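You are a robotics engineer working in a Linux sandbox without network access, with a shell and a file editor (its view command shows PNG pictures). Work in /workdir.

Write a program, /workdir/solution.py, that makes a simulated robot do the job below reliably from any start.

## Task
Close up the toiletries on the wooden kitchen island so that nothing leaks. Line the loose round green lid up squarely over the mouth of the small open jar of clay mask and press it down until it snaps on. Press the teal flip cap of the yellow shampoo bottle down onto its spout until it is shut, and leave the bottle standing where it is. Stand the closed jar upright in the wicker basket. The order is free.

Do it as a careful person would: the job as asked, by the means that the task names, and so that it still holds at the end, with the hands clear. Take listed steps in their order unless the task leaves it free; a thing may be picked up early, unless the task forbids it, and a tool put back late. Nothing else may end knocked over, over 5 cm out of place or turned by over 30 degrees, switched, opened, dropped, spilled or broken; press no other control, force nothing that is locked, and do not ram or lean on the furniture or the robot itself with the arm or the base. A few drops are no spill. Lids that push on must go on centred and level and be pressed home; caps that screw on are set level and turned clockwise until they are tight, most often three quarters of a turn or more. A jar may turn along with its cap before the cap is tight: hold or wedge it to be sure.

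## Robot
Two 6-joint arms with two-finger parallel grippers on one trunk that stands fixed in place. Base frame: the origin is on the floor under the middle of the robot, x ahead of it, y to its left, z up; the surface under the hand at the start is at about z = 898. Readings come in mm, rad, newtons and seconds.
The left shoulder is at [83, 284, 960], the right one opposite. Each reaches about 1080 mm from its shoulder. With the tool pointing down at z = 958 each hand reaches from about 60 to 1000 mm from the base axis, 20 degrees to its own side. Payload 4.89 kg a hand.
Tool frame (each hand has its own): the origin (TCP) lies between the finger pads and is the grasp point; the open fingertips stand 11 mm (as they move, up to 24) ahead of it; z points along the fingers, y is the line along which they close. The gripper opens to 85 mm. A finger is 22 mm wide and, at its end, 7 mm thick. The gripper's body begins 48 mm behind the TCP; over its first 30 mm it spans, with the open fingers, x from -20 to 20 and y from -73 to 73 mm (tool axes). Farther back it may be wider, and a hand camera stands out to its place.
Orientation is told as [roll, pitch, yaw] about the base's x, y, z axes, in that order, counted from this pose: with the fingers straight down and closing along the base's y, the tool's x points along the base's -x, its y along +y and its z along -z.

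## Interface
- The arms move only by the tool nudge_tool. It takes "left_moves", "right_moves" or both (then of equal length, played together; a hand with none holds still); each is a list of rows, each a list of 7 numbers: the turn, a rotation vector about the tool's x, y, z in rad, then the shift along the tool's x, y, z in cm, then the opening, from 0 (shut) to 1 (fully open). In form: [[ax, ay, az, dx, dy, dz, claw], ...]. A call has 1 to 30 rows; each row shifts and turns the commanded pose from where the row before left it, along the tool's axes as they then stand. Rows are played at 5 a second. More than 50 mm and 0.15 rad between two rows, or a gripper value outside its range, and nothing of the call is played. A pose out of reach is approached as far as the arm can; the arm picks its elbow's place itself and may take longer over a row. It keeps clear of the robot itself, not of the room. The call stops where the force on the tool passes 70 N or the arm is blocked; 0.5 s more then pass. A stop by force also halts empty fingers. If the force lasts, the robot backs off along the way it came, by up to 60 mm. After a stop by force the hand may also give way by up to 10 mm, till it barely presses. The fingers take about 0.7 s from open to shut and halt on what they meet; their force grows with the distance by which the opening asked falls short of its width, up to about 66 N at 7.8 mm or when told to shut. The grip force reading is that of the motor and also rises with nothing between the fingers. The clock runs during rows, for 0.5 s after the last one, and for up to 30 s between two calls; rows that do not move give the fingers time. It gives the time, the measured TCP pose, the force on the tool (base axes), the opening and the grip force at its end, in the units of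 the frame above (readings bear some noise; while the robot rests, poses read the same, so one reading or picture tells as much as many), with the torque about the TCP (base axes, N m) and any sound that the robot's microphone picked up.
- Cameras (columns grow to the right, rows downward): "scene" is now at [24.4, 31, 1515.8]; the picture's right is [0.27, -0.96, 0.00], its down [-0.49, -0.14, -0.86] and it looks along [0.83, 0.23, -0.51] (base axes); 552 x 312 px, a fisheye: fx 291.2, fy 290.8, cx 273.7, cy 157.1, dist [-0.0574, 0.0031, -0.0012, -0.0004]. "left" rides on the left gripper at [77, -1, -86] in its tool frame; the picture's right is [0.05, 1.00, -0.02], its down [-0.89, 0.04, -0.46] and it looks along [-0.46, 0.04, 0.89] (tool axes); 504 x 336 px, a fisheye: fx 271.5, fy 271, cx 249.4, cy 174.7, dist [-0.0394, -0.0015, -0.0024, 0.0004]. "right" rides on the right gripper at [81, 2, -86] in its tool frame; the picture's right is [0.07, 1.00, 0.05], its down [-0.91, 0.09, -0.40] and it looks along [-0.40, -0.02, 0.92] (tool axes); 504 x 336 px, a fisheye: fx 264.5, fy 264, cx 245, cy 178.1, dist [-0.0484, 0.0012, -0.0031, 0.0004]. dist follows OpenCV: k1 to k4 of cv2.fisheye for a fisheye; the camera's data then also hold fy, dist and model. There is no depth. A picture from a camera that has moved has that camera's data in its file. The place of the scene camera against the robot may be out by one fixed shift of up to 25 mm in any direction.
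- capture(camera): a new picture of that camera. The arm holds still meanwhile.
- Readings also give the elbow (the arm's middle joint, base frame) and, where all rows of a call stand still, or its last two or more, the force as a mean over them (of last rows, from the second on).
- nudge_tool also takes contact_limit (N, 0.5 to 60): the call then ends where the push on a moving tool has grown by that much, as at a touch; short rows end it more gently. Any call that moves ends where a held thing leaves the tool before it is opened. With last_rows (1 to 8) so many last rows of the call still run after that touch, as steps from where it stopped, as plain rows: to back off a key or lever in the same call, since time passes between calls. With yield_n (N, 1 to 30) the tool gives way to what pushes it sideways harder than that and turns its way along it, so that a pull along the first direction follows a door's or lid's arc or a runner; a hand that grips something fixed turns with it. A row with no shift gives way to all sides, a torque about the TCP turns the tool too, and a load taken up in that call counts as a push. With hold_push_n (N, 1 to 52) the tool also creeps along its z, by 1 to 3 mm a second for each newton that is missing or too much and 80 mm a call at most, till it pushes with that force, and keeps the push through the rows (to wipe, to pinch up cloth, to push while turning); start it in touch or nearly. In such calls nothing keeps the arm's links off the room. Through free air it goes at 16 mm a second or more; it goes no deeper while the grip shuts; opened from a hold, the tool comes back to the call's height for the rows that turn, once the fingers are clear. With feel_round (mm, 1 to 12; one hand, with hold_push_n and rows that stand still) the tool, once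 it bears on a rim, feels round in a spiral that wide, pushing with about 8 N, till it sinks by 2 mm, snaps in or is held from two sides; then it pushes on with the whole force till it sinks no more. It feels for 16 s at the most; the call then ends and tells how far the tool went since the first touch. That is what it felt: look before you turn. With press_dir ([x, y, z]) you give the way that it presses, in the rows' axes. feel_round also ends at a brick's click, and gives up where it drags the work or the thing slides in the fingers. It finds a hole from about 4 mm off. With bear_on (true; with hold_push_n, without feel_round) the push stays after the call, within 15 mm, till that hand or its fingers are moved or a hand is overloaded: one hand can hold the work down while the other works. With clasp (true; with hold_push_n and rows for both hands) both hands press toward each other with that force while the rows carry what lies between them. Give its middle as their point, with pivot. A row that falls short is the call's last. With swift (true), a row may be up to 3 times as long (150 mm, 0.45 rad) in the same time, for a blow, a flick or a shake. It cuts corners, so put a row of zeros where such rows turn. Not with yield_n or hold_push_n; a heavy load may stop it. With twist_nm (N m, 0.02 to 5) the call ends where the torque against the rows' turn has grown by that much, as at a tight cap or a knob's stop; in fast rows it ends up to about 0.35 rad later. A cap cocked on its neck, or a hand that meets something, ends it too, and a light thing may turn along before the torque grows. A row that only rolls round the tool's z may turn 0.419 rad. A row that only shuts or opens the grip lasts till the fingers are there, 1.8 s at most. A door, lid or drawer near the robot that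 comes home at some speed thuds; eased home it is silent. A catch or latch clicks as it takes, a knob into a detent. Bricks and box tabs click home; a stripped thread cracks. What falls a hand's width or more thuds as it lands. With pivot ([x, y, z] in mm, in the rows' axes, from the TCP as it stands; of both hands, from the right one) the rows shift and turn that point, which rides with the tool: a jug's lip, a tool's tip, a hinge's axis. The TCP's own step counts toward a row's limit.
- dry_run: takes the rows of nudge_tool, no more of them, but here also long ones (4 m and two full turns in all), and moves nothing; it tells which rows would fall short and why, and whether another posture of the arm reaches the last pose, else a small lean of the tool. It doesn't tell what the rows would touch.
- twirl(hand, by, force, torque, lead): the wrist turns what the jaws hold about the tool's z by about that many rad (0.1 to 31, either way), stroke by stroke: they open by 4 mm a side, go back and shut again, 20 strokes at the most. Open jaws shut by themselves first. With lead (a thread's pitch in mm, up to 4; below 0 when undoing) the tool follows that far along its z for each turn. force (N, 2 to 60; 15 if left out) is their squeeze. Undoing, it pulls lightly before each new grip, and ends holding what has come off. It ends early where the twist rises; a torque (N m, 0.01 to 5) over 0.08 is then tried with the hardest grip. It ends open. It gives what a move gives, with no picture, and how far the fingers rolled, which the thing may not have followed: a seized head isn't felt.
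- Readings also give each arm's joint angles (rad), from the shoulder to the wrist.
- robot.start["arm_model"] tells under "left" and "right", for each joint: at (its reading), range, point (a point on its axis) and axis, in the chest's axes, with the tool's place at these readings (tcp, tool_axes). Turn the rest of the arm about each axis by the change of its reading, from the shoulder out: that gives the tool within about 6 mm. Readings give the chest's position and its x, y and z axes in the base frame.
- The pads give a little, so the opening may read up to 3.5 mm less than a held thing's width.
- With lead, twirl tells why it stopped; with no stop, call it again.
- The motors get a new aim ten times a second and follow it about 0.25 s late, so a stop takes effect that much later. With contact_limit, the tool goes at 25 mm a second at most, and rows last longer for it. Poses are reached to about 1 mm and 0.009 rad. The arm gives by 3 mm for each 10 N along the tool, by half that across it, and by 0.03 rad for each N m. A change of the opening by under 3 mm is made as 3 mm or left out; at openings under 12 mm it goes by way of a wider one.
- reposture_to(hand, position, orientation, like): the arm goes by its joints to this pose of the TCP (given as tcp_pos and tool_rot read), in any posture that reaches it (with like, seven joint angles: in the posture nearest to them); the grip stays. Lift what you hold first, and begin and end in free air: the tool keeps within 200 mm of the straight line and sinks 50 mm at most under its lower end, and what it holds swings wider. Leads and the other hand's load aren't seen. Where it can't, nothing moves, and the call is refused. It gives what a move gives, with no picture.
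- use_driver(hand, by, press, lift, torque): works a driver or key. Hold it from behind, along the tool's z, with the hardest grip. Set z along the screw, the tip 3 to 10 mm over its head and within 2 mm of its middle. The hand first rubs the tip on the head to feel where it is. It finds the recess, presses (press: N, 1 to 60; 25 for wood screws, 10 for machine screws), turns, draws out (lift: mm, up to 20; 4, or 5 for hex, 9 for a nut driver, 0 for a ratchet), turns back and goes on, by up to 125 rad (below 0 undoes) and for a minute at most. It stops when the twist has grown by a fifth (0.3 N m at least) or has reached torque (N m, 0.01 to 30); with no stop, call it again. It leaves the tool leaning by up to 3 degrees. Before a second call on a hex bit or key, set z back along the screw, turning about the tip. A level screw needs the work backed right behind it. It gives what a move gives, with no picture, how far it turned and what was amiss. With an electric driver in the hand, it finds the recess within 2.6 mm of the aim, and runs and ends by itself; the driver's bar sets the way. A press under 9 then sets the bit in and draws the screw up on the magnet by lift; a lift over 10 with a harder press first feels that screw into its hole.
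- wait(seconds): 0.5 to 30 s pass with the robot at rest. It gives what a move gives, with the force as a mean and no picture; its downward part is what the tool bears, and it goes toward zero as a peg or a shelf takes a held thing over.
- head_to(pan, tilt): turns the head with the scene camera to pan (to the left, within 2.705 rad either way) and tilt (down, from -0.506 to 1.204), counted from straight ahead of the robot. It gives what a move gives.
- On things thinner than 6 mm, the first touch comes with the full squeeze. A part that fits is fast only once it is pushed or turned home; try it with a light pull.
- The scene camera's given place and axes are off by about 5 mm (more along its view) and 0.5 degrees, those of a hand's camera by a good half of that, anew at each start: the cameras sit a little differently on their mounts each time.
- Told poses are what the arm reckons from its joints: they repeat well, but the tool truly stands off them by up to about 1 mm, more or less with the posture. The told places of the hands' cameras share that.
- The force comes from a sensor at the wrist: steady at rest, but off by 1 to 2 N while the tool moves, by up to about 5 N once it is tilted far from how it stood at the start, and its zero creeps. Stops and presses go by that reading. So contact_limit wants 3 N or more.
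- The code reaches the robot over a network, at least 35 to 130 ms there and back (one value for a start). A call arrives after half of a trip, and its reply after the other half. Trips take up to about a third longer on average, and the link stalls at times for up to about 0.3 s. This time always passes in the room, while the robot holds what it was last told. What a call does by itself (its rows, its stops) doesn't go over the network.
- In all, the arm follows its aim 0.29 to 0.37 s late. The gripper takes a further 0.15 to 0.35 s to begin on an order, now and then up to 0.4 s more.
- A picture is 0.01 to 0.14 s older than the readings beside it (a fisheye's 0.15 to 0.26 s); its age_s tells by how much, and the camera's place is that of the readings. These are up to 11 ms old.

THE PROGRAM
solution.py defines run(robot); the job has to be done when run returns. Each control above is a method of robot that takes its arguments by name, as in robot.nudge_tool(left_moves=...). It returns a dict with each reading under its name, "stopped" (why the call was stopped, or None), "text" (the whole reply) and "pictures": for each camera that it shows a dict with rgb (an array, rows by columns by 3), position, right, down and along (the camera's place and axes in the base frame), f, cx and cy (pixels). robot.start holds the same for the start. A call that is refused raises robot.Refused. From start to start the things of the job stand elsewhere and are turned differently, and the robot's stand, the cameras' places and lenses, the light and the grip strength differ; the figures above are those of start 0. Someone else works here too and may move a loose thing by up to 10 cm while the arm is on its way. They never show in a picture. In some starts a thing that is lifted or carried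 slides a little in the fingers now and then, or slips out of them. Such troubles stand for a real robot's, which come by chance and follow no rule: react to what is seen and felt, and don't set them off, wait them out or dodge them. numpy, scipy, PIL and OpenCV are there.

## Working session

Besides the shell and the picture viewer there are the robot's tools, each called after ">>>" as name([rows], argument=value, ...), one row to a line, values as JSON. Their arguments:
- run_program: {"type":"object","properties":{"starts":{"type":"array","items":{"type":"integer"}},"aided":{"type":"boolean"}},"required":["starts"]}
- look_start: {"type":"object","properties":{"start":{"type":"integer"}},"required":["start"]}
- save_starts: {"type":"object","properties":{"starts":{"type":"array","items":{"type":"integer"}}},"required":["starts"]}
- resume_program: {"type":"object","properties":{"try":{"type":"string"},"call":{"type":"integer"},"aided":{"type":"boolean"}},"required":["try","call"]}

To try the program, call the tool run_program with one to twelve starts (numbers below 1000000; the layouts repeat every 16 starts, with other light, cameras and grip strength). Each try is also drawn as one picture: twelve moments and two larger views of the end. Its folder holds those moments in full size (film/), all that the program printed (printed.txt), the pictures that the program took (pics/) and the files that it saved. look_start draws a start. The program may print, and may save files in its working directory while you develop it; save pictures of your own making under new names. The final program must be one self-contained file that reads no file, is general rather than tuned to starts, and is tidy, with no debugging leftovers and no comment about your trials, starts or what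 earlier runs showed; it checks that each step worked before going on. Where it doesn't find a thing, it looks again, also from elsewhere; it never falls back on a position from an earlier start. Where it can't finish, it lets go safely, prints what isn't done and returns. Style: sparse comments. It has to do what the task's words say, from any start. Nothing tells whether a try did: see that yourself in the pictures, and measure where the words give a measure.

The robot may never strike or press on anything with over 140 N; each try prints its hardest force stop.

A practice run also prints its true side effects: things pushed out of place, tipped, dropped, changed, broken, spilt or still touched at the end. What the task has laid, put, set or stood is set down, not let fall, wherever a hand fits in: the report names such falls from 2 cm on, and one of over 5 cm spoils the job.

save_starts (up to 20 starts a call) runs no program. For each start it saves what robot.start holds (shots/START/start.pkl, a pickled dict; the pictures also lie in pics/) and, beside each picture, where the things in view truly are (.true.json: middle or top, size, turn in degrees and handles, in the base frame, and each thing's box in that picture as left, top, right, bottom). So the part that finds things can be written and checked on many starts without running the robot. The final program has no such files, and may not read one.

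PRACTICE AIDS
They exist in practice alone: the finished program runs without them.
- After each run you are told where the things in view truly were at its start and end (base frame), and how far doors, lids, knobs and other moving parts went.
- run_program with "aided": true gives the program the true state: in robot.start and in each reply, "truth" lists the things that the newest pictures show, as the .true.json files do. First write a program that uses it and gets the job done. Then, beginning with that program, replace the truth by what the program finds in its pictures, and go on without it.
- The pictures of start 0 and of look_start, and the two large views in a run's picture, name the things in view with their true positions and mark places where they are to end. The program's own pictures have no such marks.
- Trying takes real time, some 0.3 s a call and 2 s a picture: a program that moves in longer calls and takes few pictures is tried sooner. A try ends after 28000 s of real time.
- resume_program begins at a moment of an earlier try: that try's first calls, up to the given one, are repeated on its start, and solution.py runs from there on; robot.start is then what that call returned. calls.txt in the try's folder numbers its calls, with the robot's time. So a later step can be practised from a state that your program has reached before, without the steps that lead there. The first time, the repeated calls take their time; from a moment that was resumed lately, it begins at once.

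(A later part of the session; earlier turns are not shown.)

```bash
cd /workdir && cat dev/a_geom.py dev/e_hand.py
```

```text
"""Snap the lid on the clay mask jar, shut the shampoo's flip cap and stand the jar in the basket.

Lengths are in mm, angles in rad, places in the base frame.
"""
import collections
import contextlib
import copy
import itertools
import math

import cv2
import numpy as np
from scipy import ndimage, optimize
from scipy.spatial.transform import Rotation

HANDS = ("left", "right")
SIDE = {"left": 1.0, "right": -1.0}
UP = np.array([0.0, 0.0, 1.0])
TOOL_DOWN = np.diag([-1.0, 1.0, -1.0])
OPEN = 85.0
ROUGH_LEVEL = 900.0
TALLEST = 300.0
LEAST_GAP = 4.0
YAWS = np.arange(24) * math.pi / 12
TEAL = 0.12

# Nominal sizes; the pictures refine them.
LID_RADIUS, LID_HEIGHT, LABEL_RADIUS = 34.8, 8.8, 22.3
JAR_RADIUS, JAR_HEIGHT, CLAY_DEPTH, CLOSED_HEIGHT = 32.0, 50.0, 16.3, 52.0
CAP_RADIUS, DECK_HEIGHT, HINGE_BACK, HINGE_HEIGHT, FLAP_TOP = 19.7, 194.5, 20.2, 2.4, 11.7
FLAP_END = 22.3
ON_ITS_SIDE = 1.47
BASKET = (288.0, 346.0)


class Trouble(Exception):
    """A step did not work."""


# ---------------------------------------------------------------- geometry

def unit(v):
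    return v / np.linalg.norm(v, axis=-1, keepdims=True)


def heading(angle):
    return np.stack([np.cos(angle), np.sin(angle), np.zeros_like(angle, float)], -1)


def turn(vector):
    return Rotation.from_rotvec(vector).as_matrix()


def turn_between(a, b):
    return Rotation.from_matrix(a.T @ b).as_rotvec()


def tool_axes(yaw, lean=0.0):
    """Fingers closing level, across `yaw`, and leaning from straight down toward `yaw`."""
    return turn(np.multiply.outer(yaw, UP)) @ turn([0.0, -lean, 0.0]) @ TOOL_DOWN


def at_height(point, z):
    return np.array([point[0], point[1], z], float)


def flat_distance(a, b):
    return np.linalg.norm(np.asarray(a)[..., :2] - np.asarray(b)[..., :2], axis=-1)


def circle(centre, radius, count):
    return centre + radius * heading(np.arange(count) * 2 * math.pi / count)


def fingertip(width):
    """How far the fingertips stand ahead of the TCP at this opening."""
    return math.sqrt(57.0 ** 2 - (width / 2 - 6) ** 2) - 32.8


def pressing_poses(place, axes, aside=0.0):
    """Poses for coming down on a place with the shut fingertips, and that to which a hard press bends the wrist."""
    edge = (-11 * np.clip(12 * axes[2, 0], -1, 1), 0, fingertip(0))
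    bent = turn(0.2 * np.cross(axes[:, 2], UP)) @ axes
    poses = [(place - axes @ edge + shift, axes) for shift in (aside + UP * 70, aside + UP * 32, 0)]
    return poses + [(place - bent @ edge - UP * 6, bent)]


class Kinematics:
    """One arm, elbow up. A posture is (heading, shoulder, elbow, lean out, lean aside, roll)."""

    LOW = np.array([-2.0, -1.2, 0.25, -0.9, -0.9, -2.85])
    HIGH = np.array([2.0, 1.7, 2.6, 1.6, 0.9, 2.85])

    def __init__(self, model, chest):
        point, axis = np.array(model["point"]), np.array(model["axis"])
        tcp = np.array(model["tcp"])
        along, across = unit(tcp - point[6]), axis[1]

        def in_plane(v):
            return np.linalg.norm(v - across * (v @ across))

        self.base = point[0] + chest
        self.tool = (tcp - point[5]) @ along
        wrist = tcp - along * self.tool
        self.upper, self.fore = in_plane(point[3] - point[1]), in_plane(point[4] - point[3])
        self.neck = in_plane(wrist - point[4])
        self.offset = (wrist - point[0]) @ across

    def solve(self, tcp, axes, slack=0.0):
        """Postures for tool poses, NaN where out of reach."""
        x, z = axes[..., 0], axes[..., 2]
        wrist = tcp - z * self.tool - self.base
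        with np.errstate(invalid="ignore"):
            head = (np.arctan2(wrist[..., 1], wrist[..., 0])
                    - np.arcsin(self.offset / np.hypot(wrist[..., 0], wrist[..., 1])))
            out, across = heading(head), heading(head + math.pi / 2)
            neck = unit(np.cross(z, across))
            joint = wrist - neck * self.neck
            far, high = (joint * out).sum(-1), joint[..., 2]
            elbow = np.arccos(np.clip((far ** 2 + high ** 2 - self.upper ** 2 - self.fore ** 2)
                                      / (2 * self.upper * self.fore), -1, 1))
            shoulder = np.arctan2(far, high) - np.arctan2(self.fore * np.sin(elbow),
                                                          self.upper + self.fore * np.cos(elbow))
            q = np.stack([head, shoulder, elbow, np.arctan2(neck[..., 2], (neck * out).sum(-1)),
                          np.arcsin((z * across).sum(-1)),
                          np.arctan2((x * np.cross(neck, z)).sum(-1), -(x * neck).sum(-1))], -1)
            good = ((q >= self.LOW - slack) & (q <= self.HIGH + slack)).all(-1)
        return np.where(good[..., None], q, np.nan)

    def place(self, q):
        """TCP, tool axes and the points elbow, forearm's end, neck and wrist for postures."""
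        out, across = heading(q[..., 0]), heading(q[..., 0] + math.pi / 2)
        shoulder, elbow, lean, aside, roll = (q[..., i, None] for i in range(1, 6))
        middle = self.base + self.upper * (out * np.sin(shoulder) + UP * np.cos(shoulder))
        end = middle + self.fore * (out * np.sin(shoulder + elbow) + UP * np.cos(shoulder + elbow))
        neck = out * np.cos(lean) + UP * np.sin(lean)
        bend = end + across * self.offset
        wrist = bend + neck * self.neck
        z = np.cross(across, neck) * np.cos(aside) + across * np.sin(aside)
        x = np.cross(neck, z) * np.sin(roll) - neck * np.cos(roll)
        return wrist + z * self.tool, np.stack([x, np.cross(z, x), z], -1), (middle, end, bend, wrist)


# ---------------------------------------------------------------- the arms

class Hand:
    """One arm with its gripper and camera."""

    def __init__(self, robot, name, readings, heard):
        self.robot, self.name, self.readings, self.heard = robot, name, readings, heard
        self.arm = Kinematics(readings["arm_model"][name], np.array(readings["chest position"]))
        self.aim = tcp, axes = self.pose()
        self.eye = (readings["pictures"][name]["position"] - tcp) @ axes
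        self.opening = OPEN
        self.load = []

    def read(self, key):
        return np.array(self.readings[f"{self.name}_{key}"], float)

    def pose(self):
        return self.read("tcp_pos"), Rotation.from_euler("xyz", self.read("tool_rot")).as_matrix() @ TOOL_DOWN

    def posture(self):
        return self.arm.solve(*self.aim, slack=3.0)

    def width(self):
        return float(np.clip(self.read("grip_width"), 0, OPEN))

    def grips(self):
        """Whether the fingers press on something as wide as the lid or the jar."""
        return 1.8 * JAR_RADIUS < self.width() < 2.2 * LID_RADIUS and self.read("grasp_force") > 3

    def bearing(self, place):
        return math.atan2(place[1] - self.arm.base[1], place[0] - self.arm.base[0])

    def spheres(self, q, width, load):
        """Centres and radii of spheres that cover the arm; the small ones are the fingertips and the load."""
        half, tip = width / 2, fingertip(width)
        parts = [(0, 0, -92, 40), (0, 0, -125, 42), (*(self.eye + (6, 0, -14)), 30), (52, 0, -110, 24)]
        for side in (-1, 1):
            parts += [(x, side * (half + 4), tip - z, 7) for x in (-6, 6) for z in (5, 17)]
            parts += [(0, side * (half + 12), tip - 36, 17), (0, side * (half / 2 + 30), -62, 25),
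                      (0, side * 18, -68, 24)]
        parts = np.array(parts + [(*point, 4) for point in load])
        tcp, axes, (middle, end, bend, wrist) = self.arm.place(q)
        centres, radii = [tcp[..., None, :] + parts[:, :3] @ np.swapaxes(axes, -1, -2)], [parts[:, 3]]
        for start, stop, count, radius in (
                (wrist - 20 * axes[..., 2], wrist + 90 * axes[..., 2], 4, 45),
                (bend + 0.2 * (bend - wrist), wrist, 4, 46), (end + 0.15 * (end - bend), bend, 5, 46),
                (middle, end, 10, 50), (self.arm.base + bend - end, middle + bend - end, 7, 66)):
            centres.append(np.linspace(start, stop, count, axis=-2))
            radii.append(np.full(count, radius))
        return np.concatenate(centres, -2), np.concatenate(radii)

    def _play(self, rows, **options):
        for first in range(0, len(rows), 30):
            moves = [[*map(float, row), self.opening / OPEN] for row in rows[first:first + 30]]
            reply = self.robot.nudge_tool(**{f"{self.name}_moves": moves}, **options)
            self.readings.update(reply)
            self.heard.update(sound for sound in ("click", "snap") if sound in str(reply.get("heard")))
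            if reply["stopped"]:
                break
        # Rows count from the commanded pose, which is followed here; small lags of the joints are not chased.
        (tcp, axes), (aim, aim_axes) = self.pose(), self.aim
        miss, twist = tcp - aim, turn_between(aim_axes, axes)
        self.aim = (aim + miss * (1.0 if np.linalg.norm(miss) > 1.2 else 0.5),
                    aim_axes @ turn(twist * (1.0 if np.linalg.norm(twist) > 0.02 else 0.3)))
        if "blocked" in str(reply["stopped"]):
            raise Trouble("the arm met something")
        return reply["stopped"]

    def follow(self, poses, step=40.0, **options):
        """Go through these poses in straight lines. Returns why the arm was stopped, if it was."""
        (tcp, axes), rows = self.aim, []
        for next_tcp, next_axes in poses:
            shift, twist = next_tcp - tcp, turn_between(axes, next_axes)
            count = max(1, math.ceil(np.linalg.norm(shift) / step), math.ceil(np.linalg.norm(twist) / 0.145))
            for _ in range(count):
                rows.append([*twist / count, *shift @ axes / count / 10])
                axes = axes @ turn(twist / count)
            tcp = next_tcp
        self.aim = tcp, axes
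        return self._play(rows, **options)

    def shift(self, by, step=20.0, **options):
        return self.follow([(self.aim[0] + by, self.aim[1])], step, **options)

    def stay(self, rows, **options):
        return self._play([np.zeros(6)] * rows, **options)

    def grip(self, opening):
        if opening != self.opening:
            self.opening = opening
            self.stay(1)

    def rise_to(self, z, step=15.0):
        """After a press the commanded pose may lie below the tool, so this goes by the readings."""
        for _ in range(4):
            if self.pose()[0][2] > z - 3:
                break
            self.shift(UP * (z - self.aim[0][2]), step)

    def true_up(self, tcp):
        """Work off the small level miss that is left after a move."""
        for _ in range(4):
            miss = at_height(tcp - self.pose()[0], 0)
            if np.linalg.norm(miss) < 0.35:
                break
            self.shift(0.7 * miss)

    def press_home(self, sound, forces):
        """Press down, harder each time, till this sound has been heard or the tool slips off."""
        start, axes = self.aim
        for force in forces:
            if sound in self.heard or self.pose()[0][2] < start[2] - 12:
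                break
            depth = 6 + 0.9 * force
            self.follow([(at_height(start, self.aim[0][2] - depth), axes)], max(1.0, depth / 29), contact_limit=force)
        return sound in self.heard

    def press_with_tips(self, poses, sound):
        far, near, down, _ = poses
        self.grip(0.0)
        if not self.follow([far, near], 5, contact_limit=6):
            self.follow([down], 2, contact_limit=6)
        if self.pose()[0][2] > down[0][2] + 10:
            raise Trouble("the fingers met something on their way down")
        heard = self.press_home(sound, (12, 24, 36, 48, 60))
        self.rise_to(far[0][2])
        self.grip(OPEN)
        return heard

    def picture(self):
        self.readings.update(self.robot.wait(seconds=0.5))
        view = View(self.robot.capture(camera=self.name)["pictures"][self.name])
        view.tool = tcp, axes = self.pose()
        view.origin = tcp + axes @ self.eye
        for box in finger_boxes(self.width()):
            view.hide(tcp + box @ axes.T)
        return view

    def calibrate(self, views):
        """Correct the camera's place, also in these views, by where they show the open fingers."""
        mean = copy.copy(views[0])
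        mean.origin, mean.axes = self.eye, mean.tool[1].T @ mean.axes
        mean.smooth, mean.clear = np.mean([view.smooth for view in views], axis=0), np.ones_like(mean.clear)
        shift, agreed = fit(pad_shape, [0, 0, 0], [5, 5, 5], [mean], (8.0, 5.0, 3.0, 1.5))
        if agreed > 0.7:
            self.eye = self.eye - shift
            for view in views:
                view.origin = view.tool[0] + view.tool[1] @ self.eye


class Planner:
    """Chooses poses and ways that keep an arm off the island, the things on it and the other arm."""

    TRAVEL = np.array([3.0, 2.0, 1.5, 2.0, 2.0, 0.8])

    def __init__(self, hands):
        self.hands = hands
        self.terrain = None
        self.loose = {}

    def clearance(self, hand, q, width=None, load=None, at=(), terrain=None, alone=False):
        """Least gap round the arm in each posture. Working `at` things, it may touch them and the top."""
        terrain = terrain or self.terrain
        gaps = np.full(q.shape[:-1], -np.inf)
        good = ~np.isnan(q[..., 0])
        centres, radii = hand.spheres(q[good], hand.width() if width is None else width,
                                      hand.load if load is None else load)
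        floor = terrain.level if terrain else ROUGH_LEVEL + TALLEST
        gap = np.where(radii < 50, centres[..., 2] - radii - floor, np.inf)
        if at:
            gap = np.where(radii < 20, np.inf, 2 * gap)
        if terrain:
            gap = np.minimum(gap, terrain.distance(centres) - radii)
        for name, top in self.loose.items():
            if name not in at:
                gap = np.minimum(gap, np.hypot(np.maximum(flat_distance(centres, top) - LID_RADIUS, 0),
                                               np.maximum(centres[..., 2] - top[2], 0)) - radii)
        for other in self.hands:
            if other is not hand and not alone:
                big = radii > 28
                for centre, radius in zip(*other.spheres(other.posture(), OPEN, [])):
                    if radius > 20:
                        apart = np.linalg.norm(centres[:, big] - centre, axis=-1) - radii[big] - radius - 30
                        gap[:, big] = np.minimum(gap[:, big], apart)
        gaps[good] = gap.min(-1)
        return gaps

    def rate(self, hand, tcps, axes, **how):
        """Costs of choices, each of which is several places, with tool axes for each or for all."""
        q = hand.arm.solve(tcps, np.broadcast_to(axes.reshape(len(axes), -1, 3, 3), tcps.shape + (3,)))
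        gaps = self.clearance(hand, q, **how).min(1)
        costs = (np.maximum(50 - gaps, 0) ** 2 / 25 + abs(q[:, 0] - hand.posture()) @ self.TRAVEL
                 + 40 * np.maximum(0.5 - q[..., 2].min(1), 0))
        return np.where(gaps > LEAST_GAP, costs, np.inf)

    def route(self, hand, goal):
        """Postures from here to the goal, by way of raised ones where things stand between."""
        start = hand.posture()
        lifts = np.array([(0, 0, 0, 0, 0, 0)] + [(0, -up * (1 + fold / 2), up * fold, 0, 0, 0)
                                                 for up in (0.08, 0.16, 0.26, 0.38, 0.52, 0.7) for fold in (-0.5, 0.6)])
        firsts, lasts = (np.clip(q + lifts, np.minimum(q, hand.arm.LOW), np.maximum(q, hand.arm.HIGH))
                         for q in (start, goal))
        needed = min(20, self.clearance(hand, np.array([start, goal])).min() - 4)

        def cost(a, b, count):
            gaps = self.clearance(hand, np.linspace(a, b, count))
            length = np.linalg.norm((b - a) * self.TRAVEL, axis=-1)
            risk = (np.maximum(70 - gaps, 0) ** 2).mean(0) / 100
            return length * (1 + risk) + 10 * np.maximum(needed - gaps.min(0), 0), gaps.min(0)

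        (up, up_gap), (down, down_gap) = cost(start, firsts, 16), cost(lasts, goal, 16)
        over, over_gap = cost(firsts[:, None], lasts[None], 36)
        i, j = np.unravel_index(np.argmin(up[:, None] + over + down), over.shape)
        if min(up_gap[i], over_gap[i, j], down_gap[j]) < min(needed - 4, LEAST_GAP):
            raise Trouble("there is no clear way for the arm")
        return [start, firsts[i], lasts[j], goal]

    def travel(self, hand, tcp, axes):
        goal = hand.arm.solve(tcp, axes, slack=0.08)
        if np.isnan(goal[0]):
            raise Trouble("a place is out of reach")
        step = 25.0 if len(hand.load) else 42.0
        poses = []
        for a, b in itertools.pairwise(self.route(hand, goal)):
            tcps, turned, _ = hand.arm.place(np.linspace(a, b, 9))
            rows = max(np.linalg.norm(np.diff(tcps, axis=0), axis=1).max() / step,
                       max(np.linalg.norm(turn_between(*pair)) for pair in itertools.pairwise(turned)) / 0.14)
            if rows > 1e-6:
                poses += zip(*hand.arm.place(np.linspace(a, b, math.ceil(8 * rows) + 1)[1:])[:2])
        stopped = hand.follow(poses or [(tcp, axes)], step + 4)
        if stopped:
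            raise Trouble(f"the arm was stopped on its way: {stopped}")
        if np.linalg.norm(hand.pose()[0] - tcp) > 15:
            raise Trouble("the arm fell short of its aim")

    def park(self, hand):
        place = np.array([330.0, 520.0 * SIDE[hand.name], ROUGH_LEVEL + 440])
        if np.linalg.norm(hand.pose()[0] - place) > 20:
            roll = np.clip(hand.posture()[5], -2.2, 2.2)
            self.travel(hand, place, tool_axes(hand.arm.solve(place, TOOL_DOWN)[5] - roll))

    def make_way_for(self, hand):
        for other in self.hands:
            if other is not hand:
                self.park(other)

    def begin(self, path, yaws, *options, **how):
        """Go to the start of the best path, a function of the tool's axes and the options: the hand and its choice."""
        leaning = np.concatenate([tool_axes(yaws, lean) for lean in np.linspace(-1.4, 1.4, 57)])
        choices = list(itertools.product(leaning, *options))
        tcps, axes = map(np.array, zip(*(zip(*path(*choice)) for choice in choices)))
        # An upright hand is best; one that leans sees more with its camera on top.
        lean, roll = np.arcsin(axes[:, :, 2, :2]).mean(1).T
        extra = 33 * abs(lean) - 5 * lean + 300 * abs(roll)
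        costs = [self.rate(hand, tcps, axes, alone=True, **how) for hand in self.hands] + extra
        if np.isinf(costs.min()):
            raise Trouble("no hand can get there")
        which, best = np.unravel_index(np.argmin(costs), costs.shape)
        self.make_way_for(self.hands[which])
        self.travel(self.hands[which], tcps[best, 0], axes[best, 0])
        return self.hands[which], choices[best]

    def viewpoints(self, hand, target, eyes, baseline=0.0):
        """The best pose that shows the target from one of the eyes, the first preferred: cost, TCPs, axes."""
        tcps, axes, extra = [], [], []
        for (rank, eye), down, aside in itertools.product(enumerate(eyes), (0.38, 0.24), (0.0, -0.3, 0.3)):
            ray = unit(np.array([-math.tan(down), math.tan(aside), 1.0]))
            sight = unit(target - eye)
            facing = Rotation.align_vectors([sight], [TOOL_DOWN @ ray])[0].as_matrix() @ TOOL_DOWN
            for spun in turn(sight * np.arange(0, 2 * math.pi, math.pi / 12)[:, None]) @ facing:
                half = unit(at_height(spun[:, 1], 0)) * baseline / 2
                tcps.append(eye - spun @ hand.eye + [-half, half])
                axes.append(spun)
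                # A pair covers most with the camera beyond the fingers.
                extra.append(6 * rank + 12 * abs(aside) + 40 * (0.38 - down) - baseline / 8 * spun[0, 0])
        costs = self.rate(hand, np.array(tcps), np.array(axes)) + extra
        best = np.argmin(costs)
        return costs[best], tcps[best], axes[best]

    def pair(self, hand, place, height):
        """Two pictures side by side from about that far over the place; none if the hand can't get there."""
        out = heading(hand.bearing(place))
        eyes = [place + UP * height - out * by for by in (0, 40, 80, 130, 190)]
        cost, tcps, axes = self.viewpoints(hand, place + out * 70, eyes, baseline=64.0)
        if np.isinf(cost):
            return []
        self.travel(hand, tcps[0], axes)
        first = hand.picture()
        hand.shift(tcps[1] - tcps[0], 33)
        return [first, hand.picture()]
```

```bash
cd /workdir && cat dev/b_view.py dev/c_map.py
```

```text
# ---------------------------------------------------------------- pictures

def finger_boxes(width):
    """Corners, in the tool frame, of boxes that enclose the fingers and the palm."""
    half, tip = width / 2, fingertip(width)
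    boxes = [list(itertools.product((-20, 20), (-40, 40), (-52, -70)))]
    for side in (-1, 1):
        joint = list(itertools.product((-19, 19), (side * (half + 6), side * (half + 27)), (tip - 38,)))
        boxes.append(list(itertools.product((-12, 12), (side * (half - 1), side * (half + 9)), (tip + 1, tip - 38)))
                     + [(0.7 * x, y, z) for x, y, z in joint])
        boxes.append(joint + list(itertools.product((-19, 19), (side * 8, side * 72), (-72,))))
    return [np.array(box, float) for box in boxes]


class View:
    """A fisheye picture with its camera's place."""

    def __init__(self, picture):
        self.rgb = np.asarray(picture["rgb"], np.float32)
        self.origin = np.array(picture["position"], float)
        self.axes = np.array([picture["right"], picture["down"], picture["along"]], float).T
        self.focal = np.array([picture["f"], picture.get("fy", picture["f"])])
        self.middle = np.array([picture["cx"], picture["cy"]])
        self.dist = np.array(picture["dist"], float)
        self.tool = None
        self.smooth = cv2.GaussianBlur(self.rgb, (0, 0), 0.9)
        rows, columns = np.indices(self.rgb.shape[:2])
        outer = np.hypot(columns - self.middle[0], rows - self.middle[1]) > 0.47 * self.rgb.shape[1]
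        dark = (outer & (self.smooth.max(-1) < 10)).astype(np.float32)
        self.clear = 1 - cv2.dilate(dark, np.ones((7, 7), np.uint8))

    def hide(self, corners):
        """Rule out what lies behind this convex solid."""
        hull = cv2.convexHull(self.project(np.linspace(corners[:, None], corners, 5)).reshape(-1, 2).astype(np.int32))
        cv2.fillConvexPoly(self.clear, hull, 0)
        cv2.polylines(self.clear, [hull], True, 0, 6)

    def _bend(self, angle):
        k, square = self.dist, angle * angle
        return 1 + square * (k[0] + square * (k[1] + square * (k[2] + square * k[3])))

    def project(self, points):
        local = (points - self.origin) @ self.axes
        radius = np.maximum(np.hypot(local[..., 0], local[..., 1]), 1e-6)
        angle = np.minimum(np.arctan2(radius, local[..., 2]), 1.5)
        return local[..., :2] * (angle * self._bend(angle) / radius)[..., None] * self.focal + self.middle

    def rays(self, pixels):
        plane = (pixels - self.middle) / self.focal
        angle = bent = np.maximum(np.linalg.norm(plane, axis=-1, keepdims=True), 1e-9)
        for _ in range(6):
            angle = bent / self._bend(angle)
        return np.concatenate([plane / bent * np.sin(angle), np.cos(angle)], -1) @ self.axes.T

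    def on_level(self, pixels, z):
        rays = self.rays(pixels)
        return self.origin + rays * ((z - self.origin[2]) / np.minimum(rays[..., 2:], -1e-3))

    def sample(self, image, points):
        """The image's values at these places, and which of the places show."""
        pixels = self.project(points)
        return read_pixels(image, pixels), read_pixels(self.clear, pixels) > 0.99


def read_pixels(image, pixels):
    flat = pixels.reshape(-1, 2).astype(np.float32)
    padded = np.zeros((-(-len(flat) // 1024) * 1024, 2), np.float32)
    padded[:len(flat)] = flat
    values = cv2.remap(image, padded.reshape(-1, 1024, 2), None, cv2.INTER_LINEAR)
    return values.reshape((-1,) + image.shape[2:])[:len(flat)].reshape(pixels.shape[:-1] + image.shape[2:])


# ---------------------------------------------------------------- the map of the island

def level_grid(low, high, step, z=0.0):
    x, y = np.meshgrid(np.arange(low[0], high[0], step), np.arange(low[1], high[1], step), indexing="ij")
    return np.dstack([x, y, np.full(x.shape, z)]).astype(np.float32)


def largest_blob(mask):
    labels, count = ndimage.label(mask)
    if not count:
        return mask
    return labels == 1 + np.argmax(np.bincount(labels.ravel())[1:])


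def island_middle(view, level):
    """Rough middle of the light wooden top in a picture of the scene camera."""
    grid = level_grid((250, -800), (1300, 800), 10, level)
    colour, shown = view.sample(view.smooth, grid)
    wood = shown & (colour[..., 0] > 1.25 * colour[..., 2])
    if wood.sum() < 500:
        return None
    green = colour[..., 1].astype(np.uint8)
    light = cv2.threshold(green[wood], 0, 255, cv2.THRESH_OTSU)[0]
    top = largest_blob(ndimage.binary_opening(wood & (green > light), iterations=2))
    if top.sum() < 500:
        return None
    return np.percentile(grid[top], (5, 95), axis=0).mean(0)


class Stereo:
    """Heights matched between two views that were taken side by side."""

    STEP = 2.0

    def __init__(self, first, second, level):
        self.views, self.eye, self.level = [first, second], first.origin, level
        line = at_height(second.origin - first.origin, 0)
        self.axes = np.array([unit(line), np.cross(unit(line), UP)])
        self.half = np.array([340, 230])
        rows, columns = np.indices(2 * self.half[::-1])
        plane = at_height(self.eye, level) + (np.dstack([columns, rows]) - self.half) * self.STEP @ self.axes
        (a, shown_a), (b, shown_b) = (view.sample(view.smooth, plane) for view in (first, second))
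        both = shown_a & shown_b
        b *= np.median(a[both] / np.maximum(b[both], 1), axis=0)
        a, b = (np.clip(image, 0, 255).astype(np.uint8) for image in (a, b))
        matcher = cv2.StereoSGBM_create(minDisparity=-26, numDisparities=96, blockSize=5, P1=300, P2=2400,
                                        disp12MaxDiff=1, preFilterCap=63, uniquenessRatio=8,
                                        speckleWindowSize=120, speckleRange=1, mode=cv2.STEREO_SGBM_MODE_HH)
        shift = matcher.compute(a, b) / 16.0
        partner = np.clip(np.round(columns - shift).astype(int), 0, columns.shape[1] - 1)
        good = (shift > -26) & shown_a & shown_b[rows, partner]
        share = shift * self.STEP / (shift * self.STEP + np.linalg.norm(line))
        highest = ndimage.maximum_filter(np.where(good, level + share * (self.eye[2] - level), -np.inf), 5)
        self.z = np.where(good, highest, np.nan)
        self.points = (plane + share[..., None] * (self.eye - plane))[good]
        self.colours = a[good].astype(np.float32)

    def seen_behind(self, points):
        """The height of the surface that is seen along the ray through each point."""
        away = points - self.eye
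        cell = (away @ self.axes.T) * ((self.level - self.eye[2]) / self.STEP / np.minimum(away[..., 2:], -1))
        cell = np.clip(np.round(cell + self.half), 0, 2 * self.half - 1).astype(int)
        inside = ((cell > 0) & (cell < 2 * self.half - 1)).all(-1)
        return np.where(inside, self.z[cell[..., 1], cell[..., 0]], np.nan)


def commonest_height(pairs):
    z = np.concatenate([pair.points[::7, 2] for pair in pairs])
    counts, edges = np.histogram(z, np.arange(750, 1050, 10))
    return float(np.median(z[abs(z - edges[counts.argmax()] - 5) < 12]))


class Terrain:
    """How high things stand over the island's top, and how far places are from them."""

    CELL = 8.0
    LOW, HIGH = np.array([296.0, -800.0]), np.array([1400.0, 800.0])

    def __init__(self, pairs, level):
        self.level = level
        self.grid = level_grid(self.LOW, self.HIGH, self.CELL, level)
        heights = np.fmax.reduce([self._heights(pair, pairs) for pair in pairs])
        top = largest_blob(ndimage.binary_opening(abs(heights) < 20, iterations=2))
        island = np.zeros(top.shape, np.uint8)
        if top.any():
            corners = cv2.boxPoints(cv2.minAreaRect(cv2.findNonZero(top.astype(np.uint8))))
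            cv2.fillConvexPoly(island, corners.astype(np.int32), 1)
        self.heights = np.where(ndimage.binary_dilation(island, iterations=12), self._despeckle(heights), np.nan)
        self.inland = ndimage.distance_transform_edt(np.pad(island, 1), self.CELL)[1:-1, 1:-1] * top
        self.distances = None

    def _heights(self, pair, pairs):
        points = pair.points[pair.points[:, 2] > self.level - 25]
        points = points[((points[:, :2] > self.LOW) & (points[:, :2] < self.HIGH - self.CELL)).all(1)]
        # A raised point counts if more pairs see it than see through it; a void under it costs it a vote.
        flat, raised = points[points[:, 2] <= self.level + 12], points[points[:, 2] > self.level + 12]
        gaps, gaps_under = (np.array([places[:, 2] - other.seen_behind(places) for other in pairs])
                            for places in (raised, raised - 0.3 * (raised - self.level) * UP))
        votes = (abs(gaps) < 14).sum(0) - (gaps > 14).sum(0) - ((gaps_under > 14).sum(0) > 1)
        points = np.concatenate([flat, raised[votes > 0]])
        cells = np.ravel_multi_index(self.cell(points), self.grid.shape[:2])
        order = np.lexsort((-points[:, 2], cells))
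        cells, first, count = np.unique(cells[order], return_index=True, return_counts=True)
        heights = np.full(self.grid.shape[:2], np.nan)
        heights.flat[cells[count > 3]] = points[order[first[count > 3] + 3], 2] - self.level
        return heights

    def _despeckle(self, heights):
        floors = np.arange(24, 400, self.CELL)[:, None, None]
        labels = ndimage.label(heights >= floors, np.pad(np.ones((1, 3, 3)), ((1, 1), (0, 0), (0, 0))))[0]
        wide = (labels > 0) & (np.bincount(labels.ravel())[labels] >= np.where(floors < 44, 24, 9))
        return np.minimum(heights, (wide * (floors + self.CELL)).max(0))

    def cell(self, points):
        index = np.round((points[..., :2] - self.LOW) / self.CELL).astype(int)
        return tuple(np.moveaxis(np.clip(index, 0, np.array(self.grid.shape[:2]) - 1), -1, 0))

    def height_at(self, place):
        return np.median(np.nan_to_num(self.heights[self.cell(circle(place[:3], 16, 12))]))

    def trimmed(self, place, radius, below, to=0.0):
        """A copy in which all round this place that is lower than `below` is cut down."""
        terrain = copy.copy(self)
        cut = (flat_distance(self.grid, place) < radius) & (self.heights < below)
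        terrain.heights = self._despeckle(np.where(cut, np.minimum(self.heights, to), self.heights))
        terrain.distances = None
        return terrain

    def distance(self, points):
        if self.distances is None:
            empty = np.arange(0, 440, self.CELL) > np.where(self.heights > 22, self.heights, -1)[..., None]
            empty[0, 0, 0] = False
            self.distances = ndimage.distance_transform_edt(empty, self.CELL).astype(np.float32)
        index = (points - at_height(self.LOW, self.level)) / self.CELL
        above = np.maximum(index[..., 2] - self.distances.shape[2], 0) * self.CELL
        return ndimage.map_coordinates(self.distances, np.moveaxis(index, -1, 0), order=1, mode="nearest") + above
```

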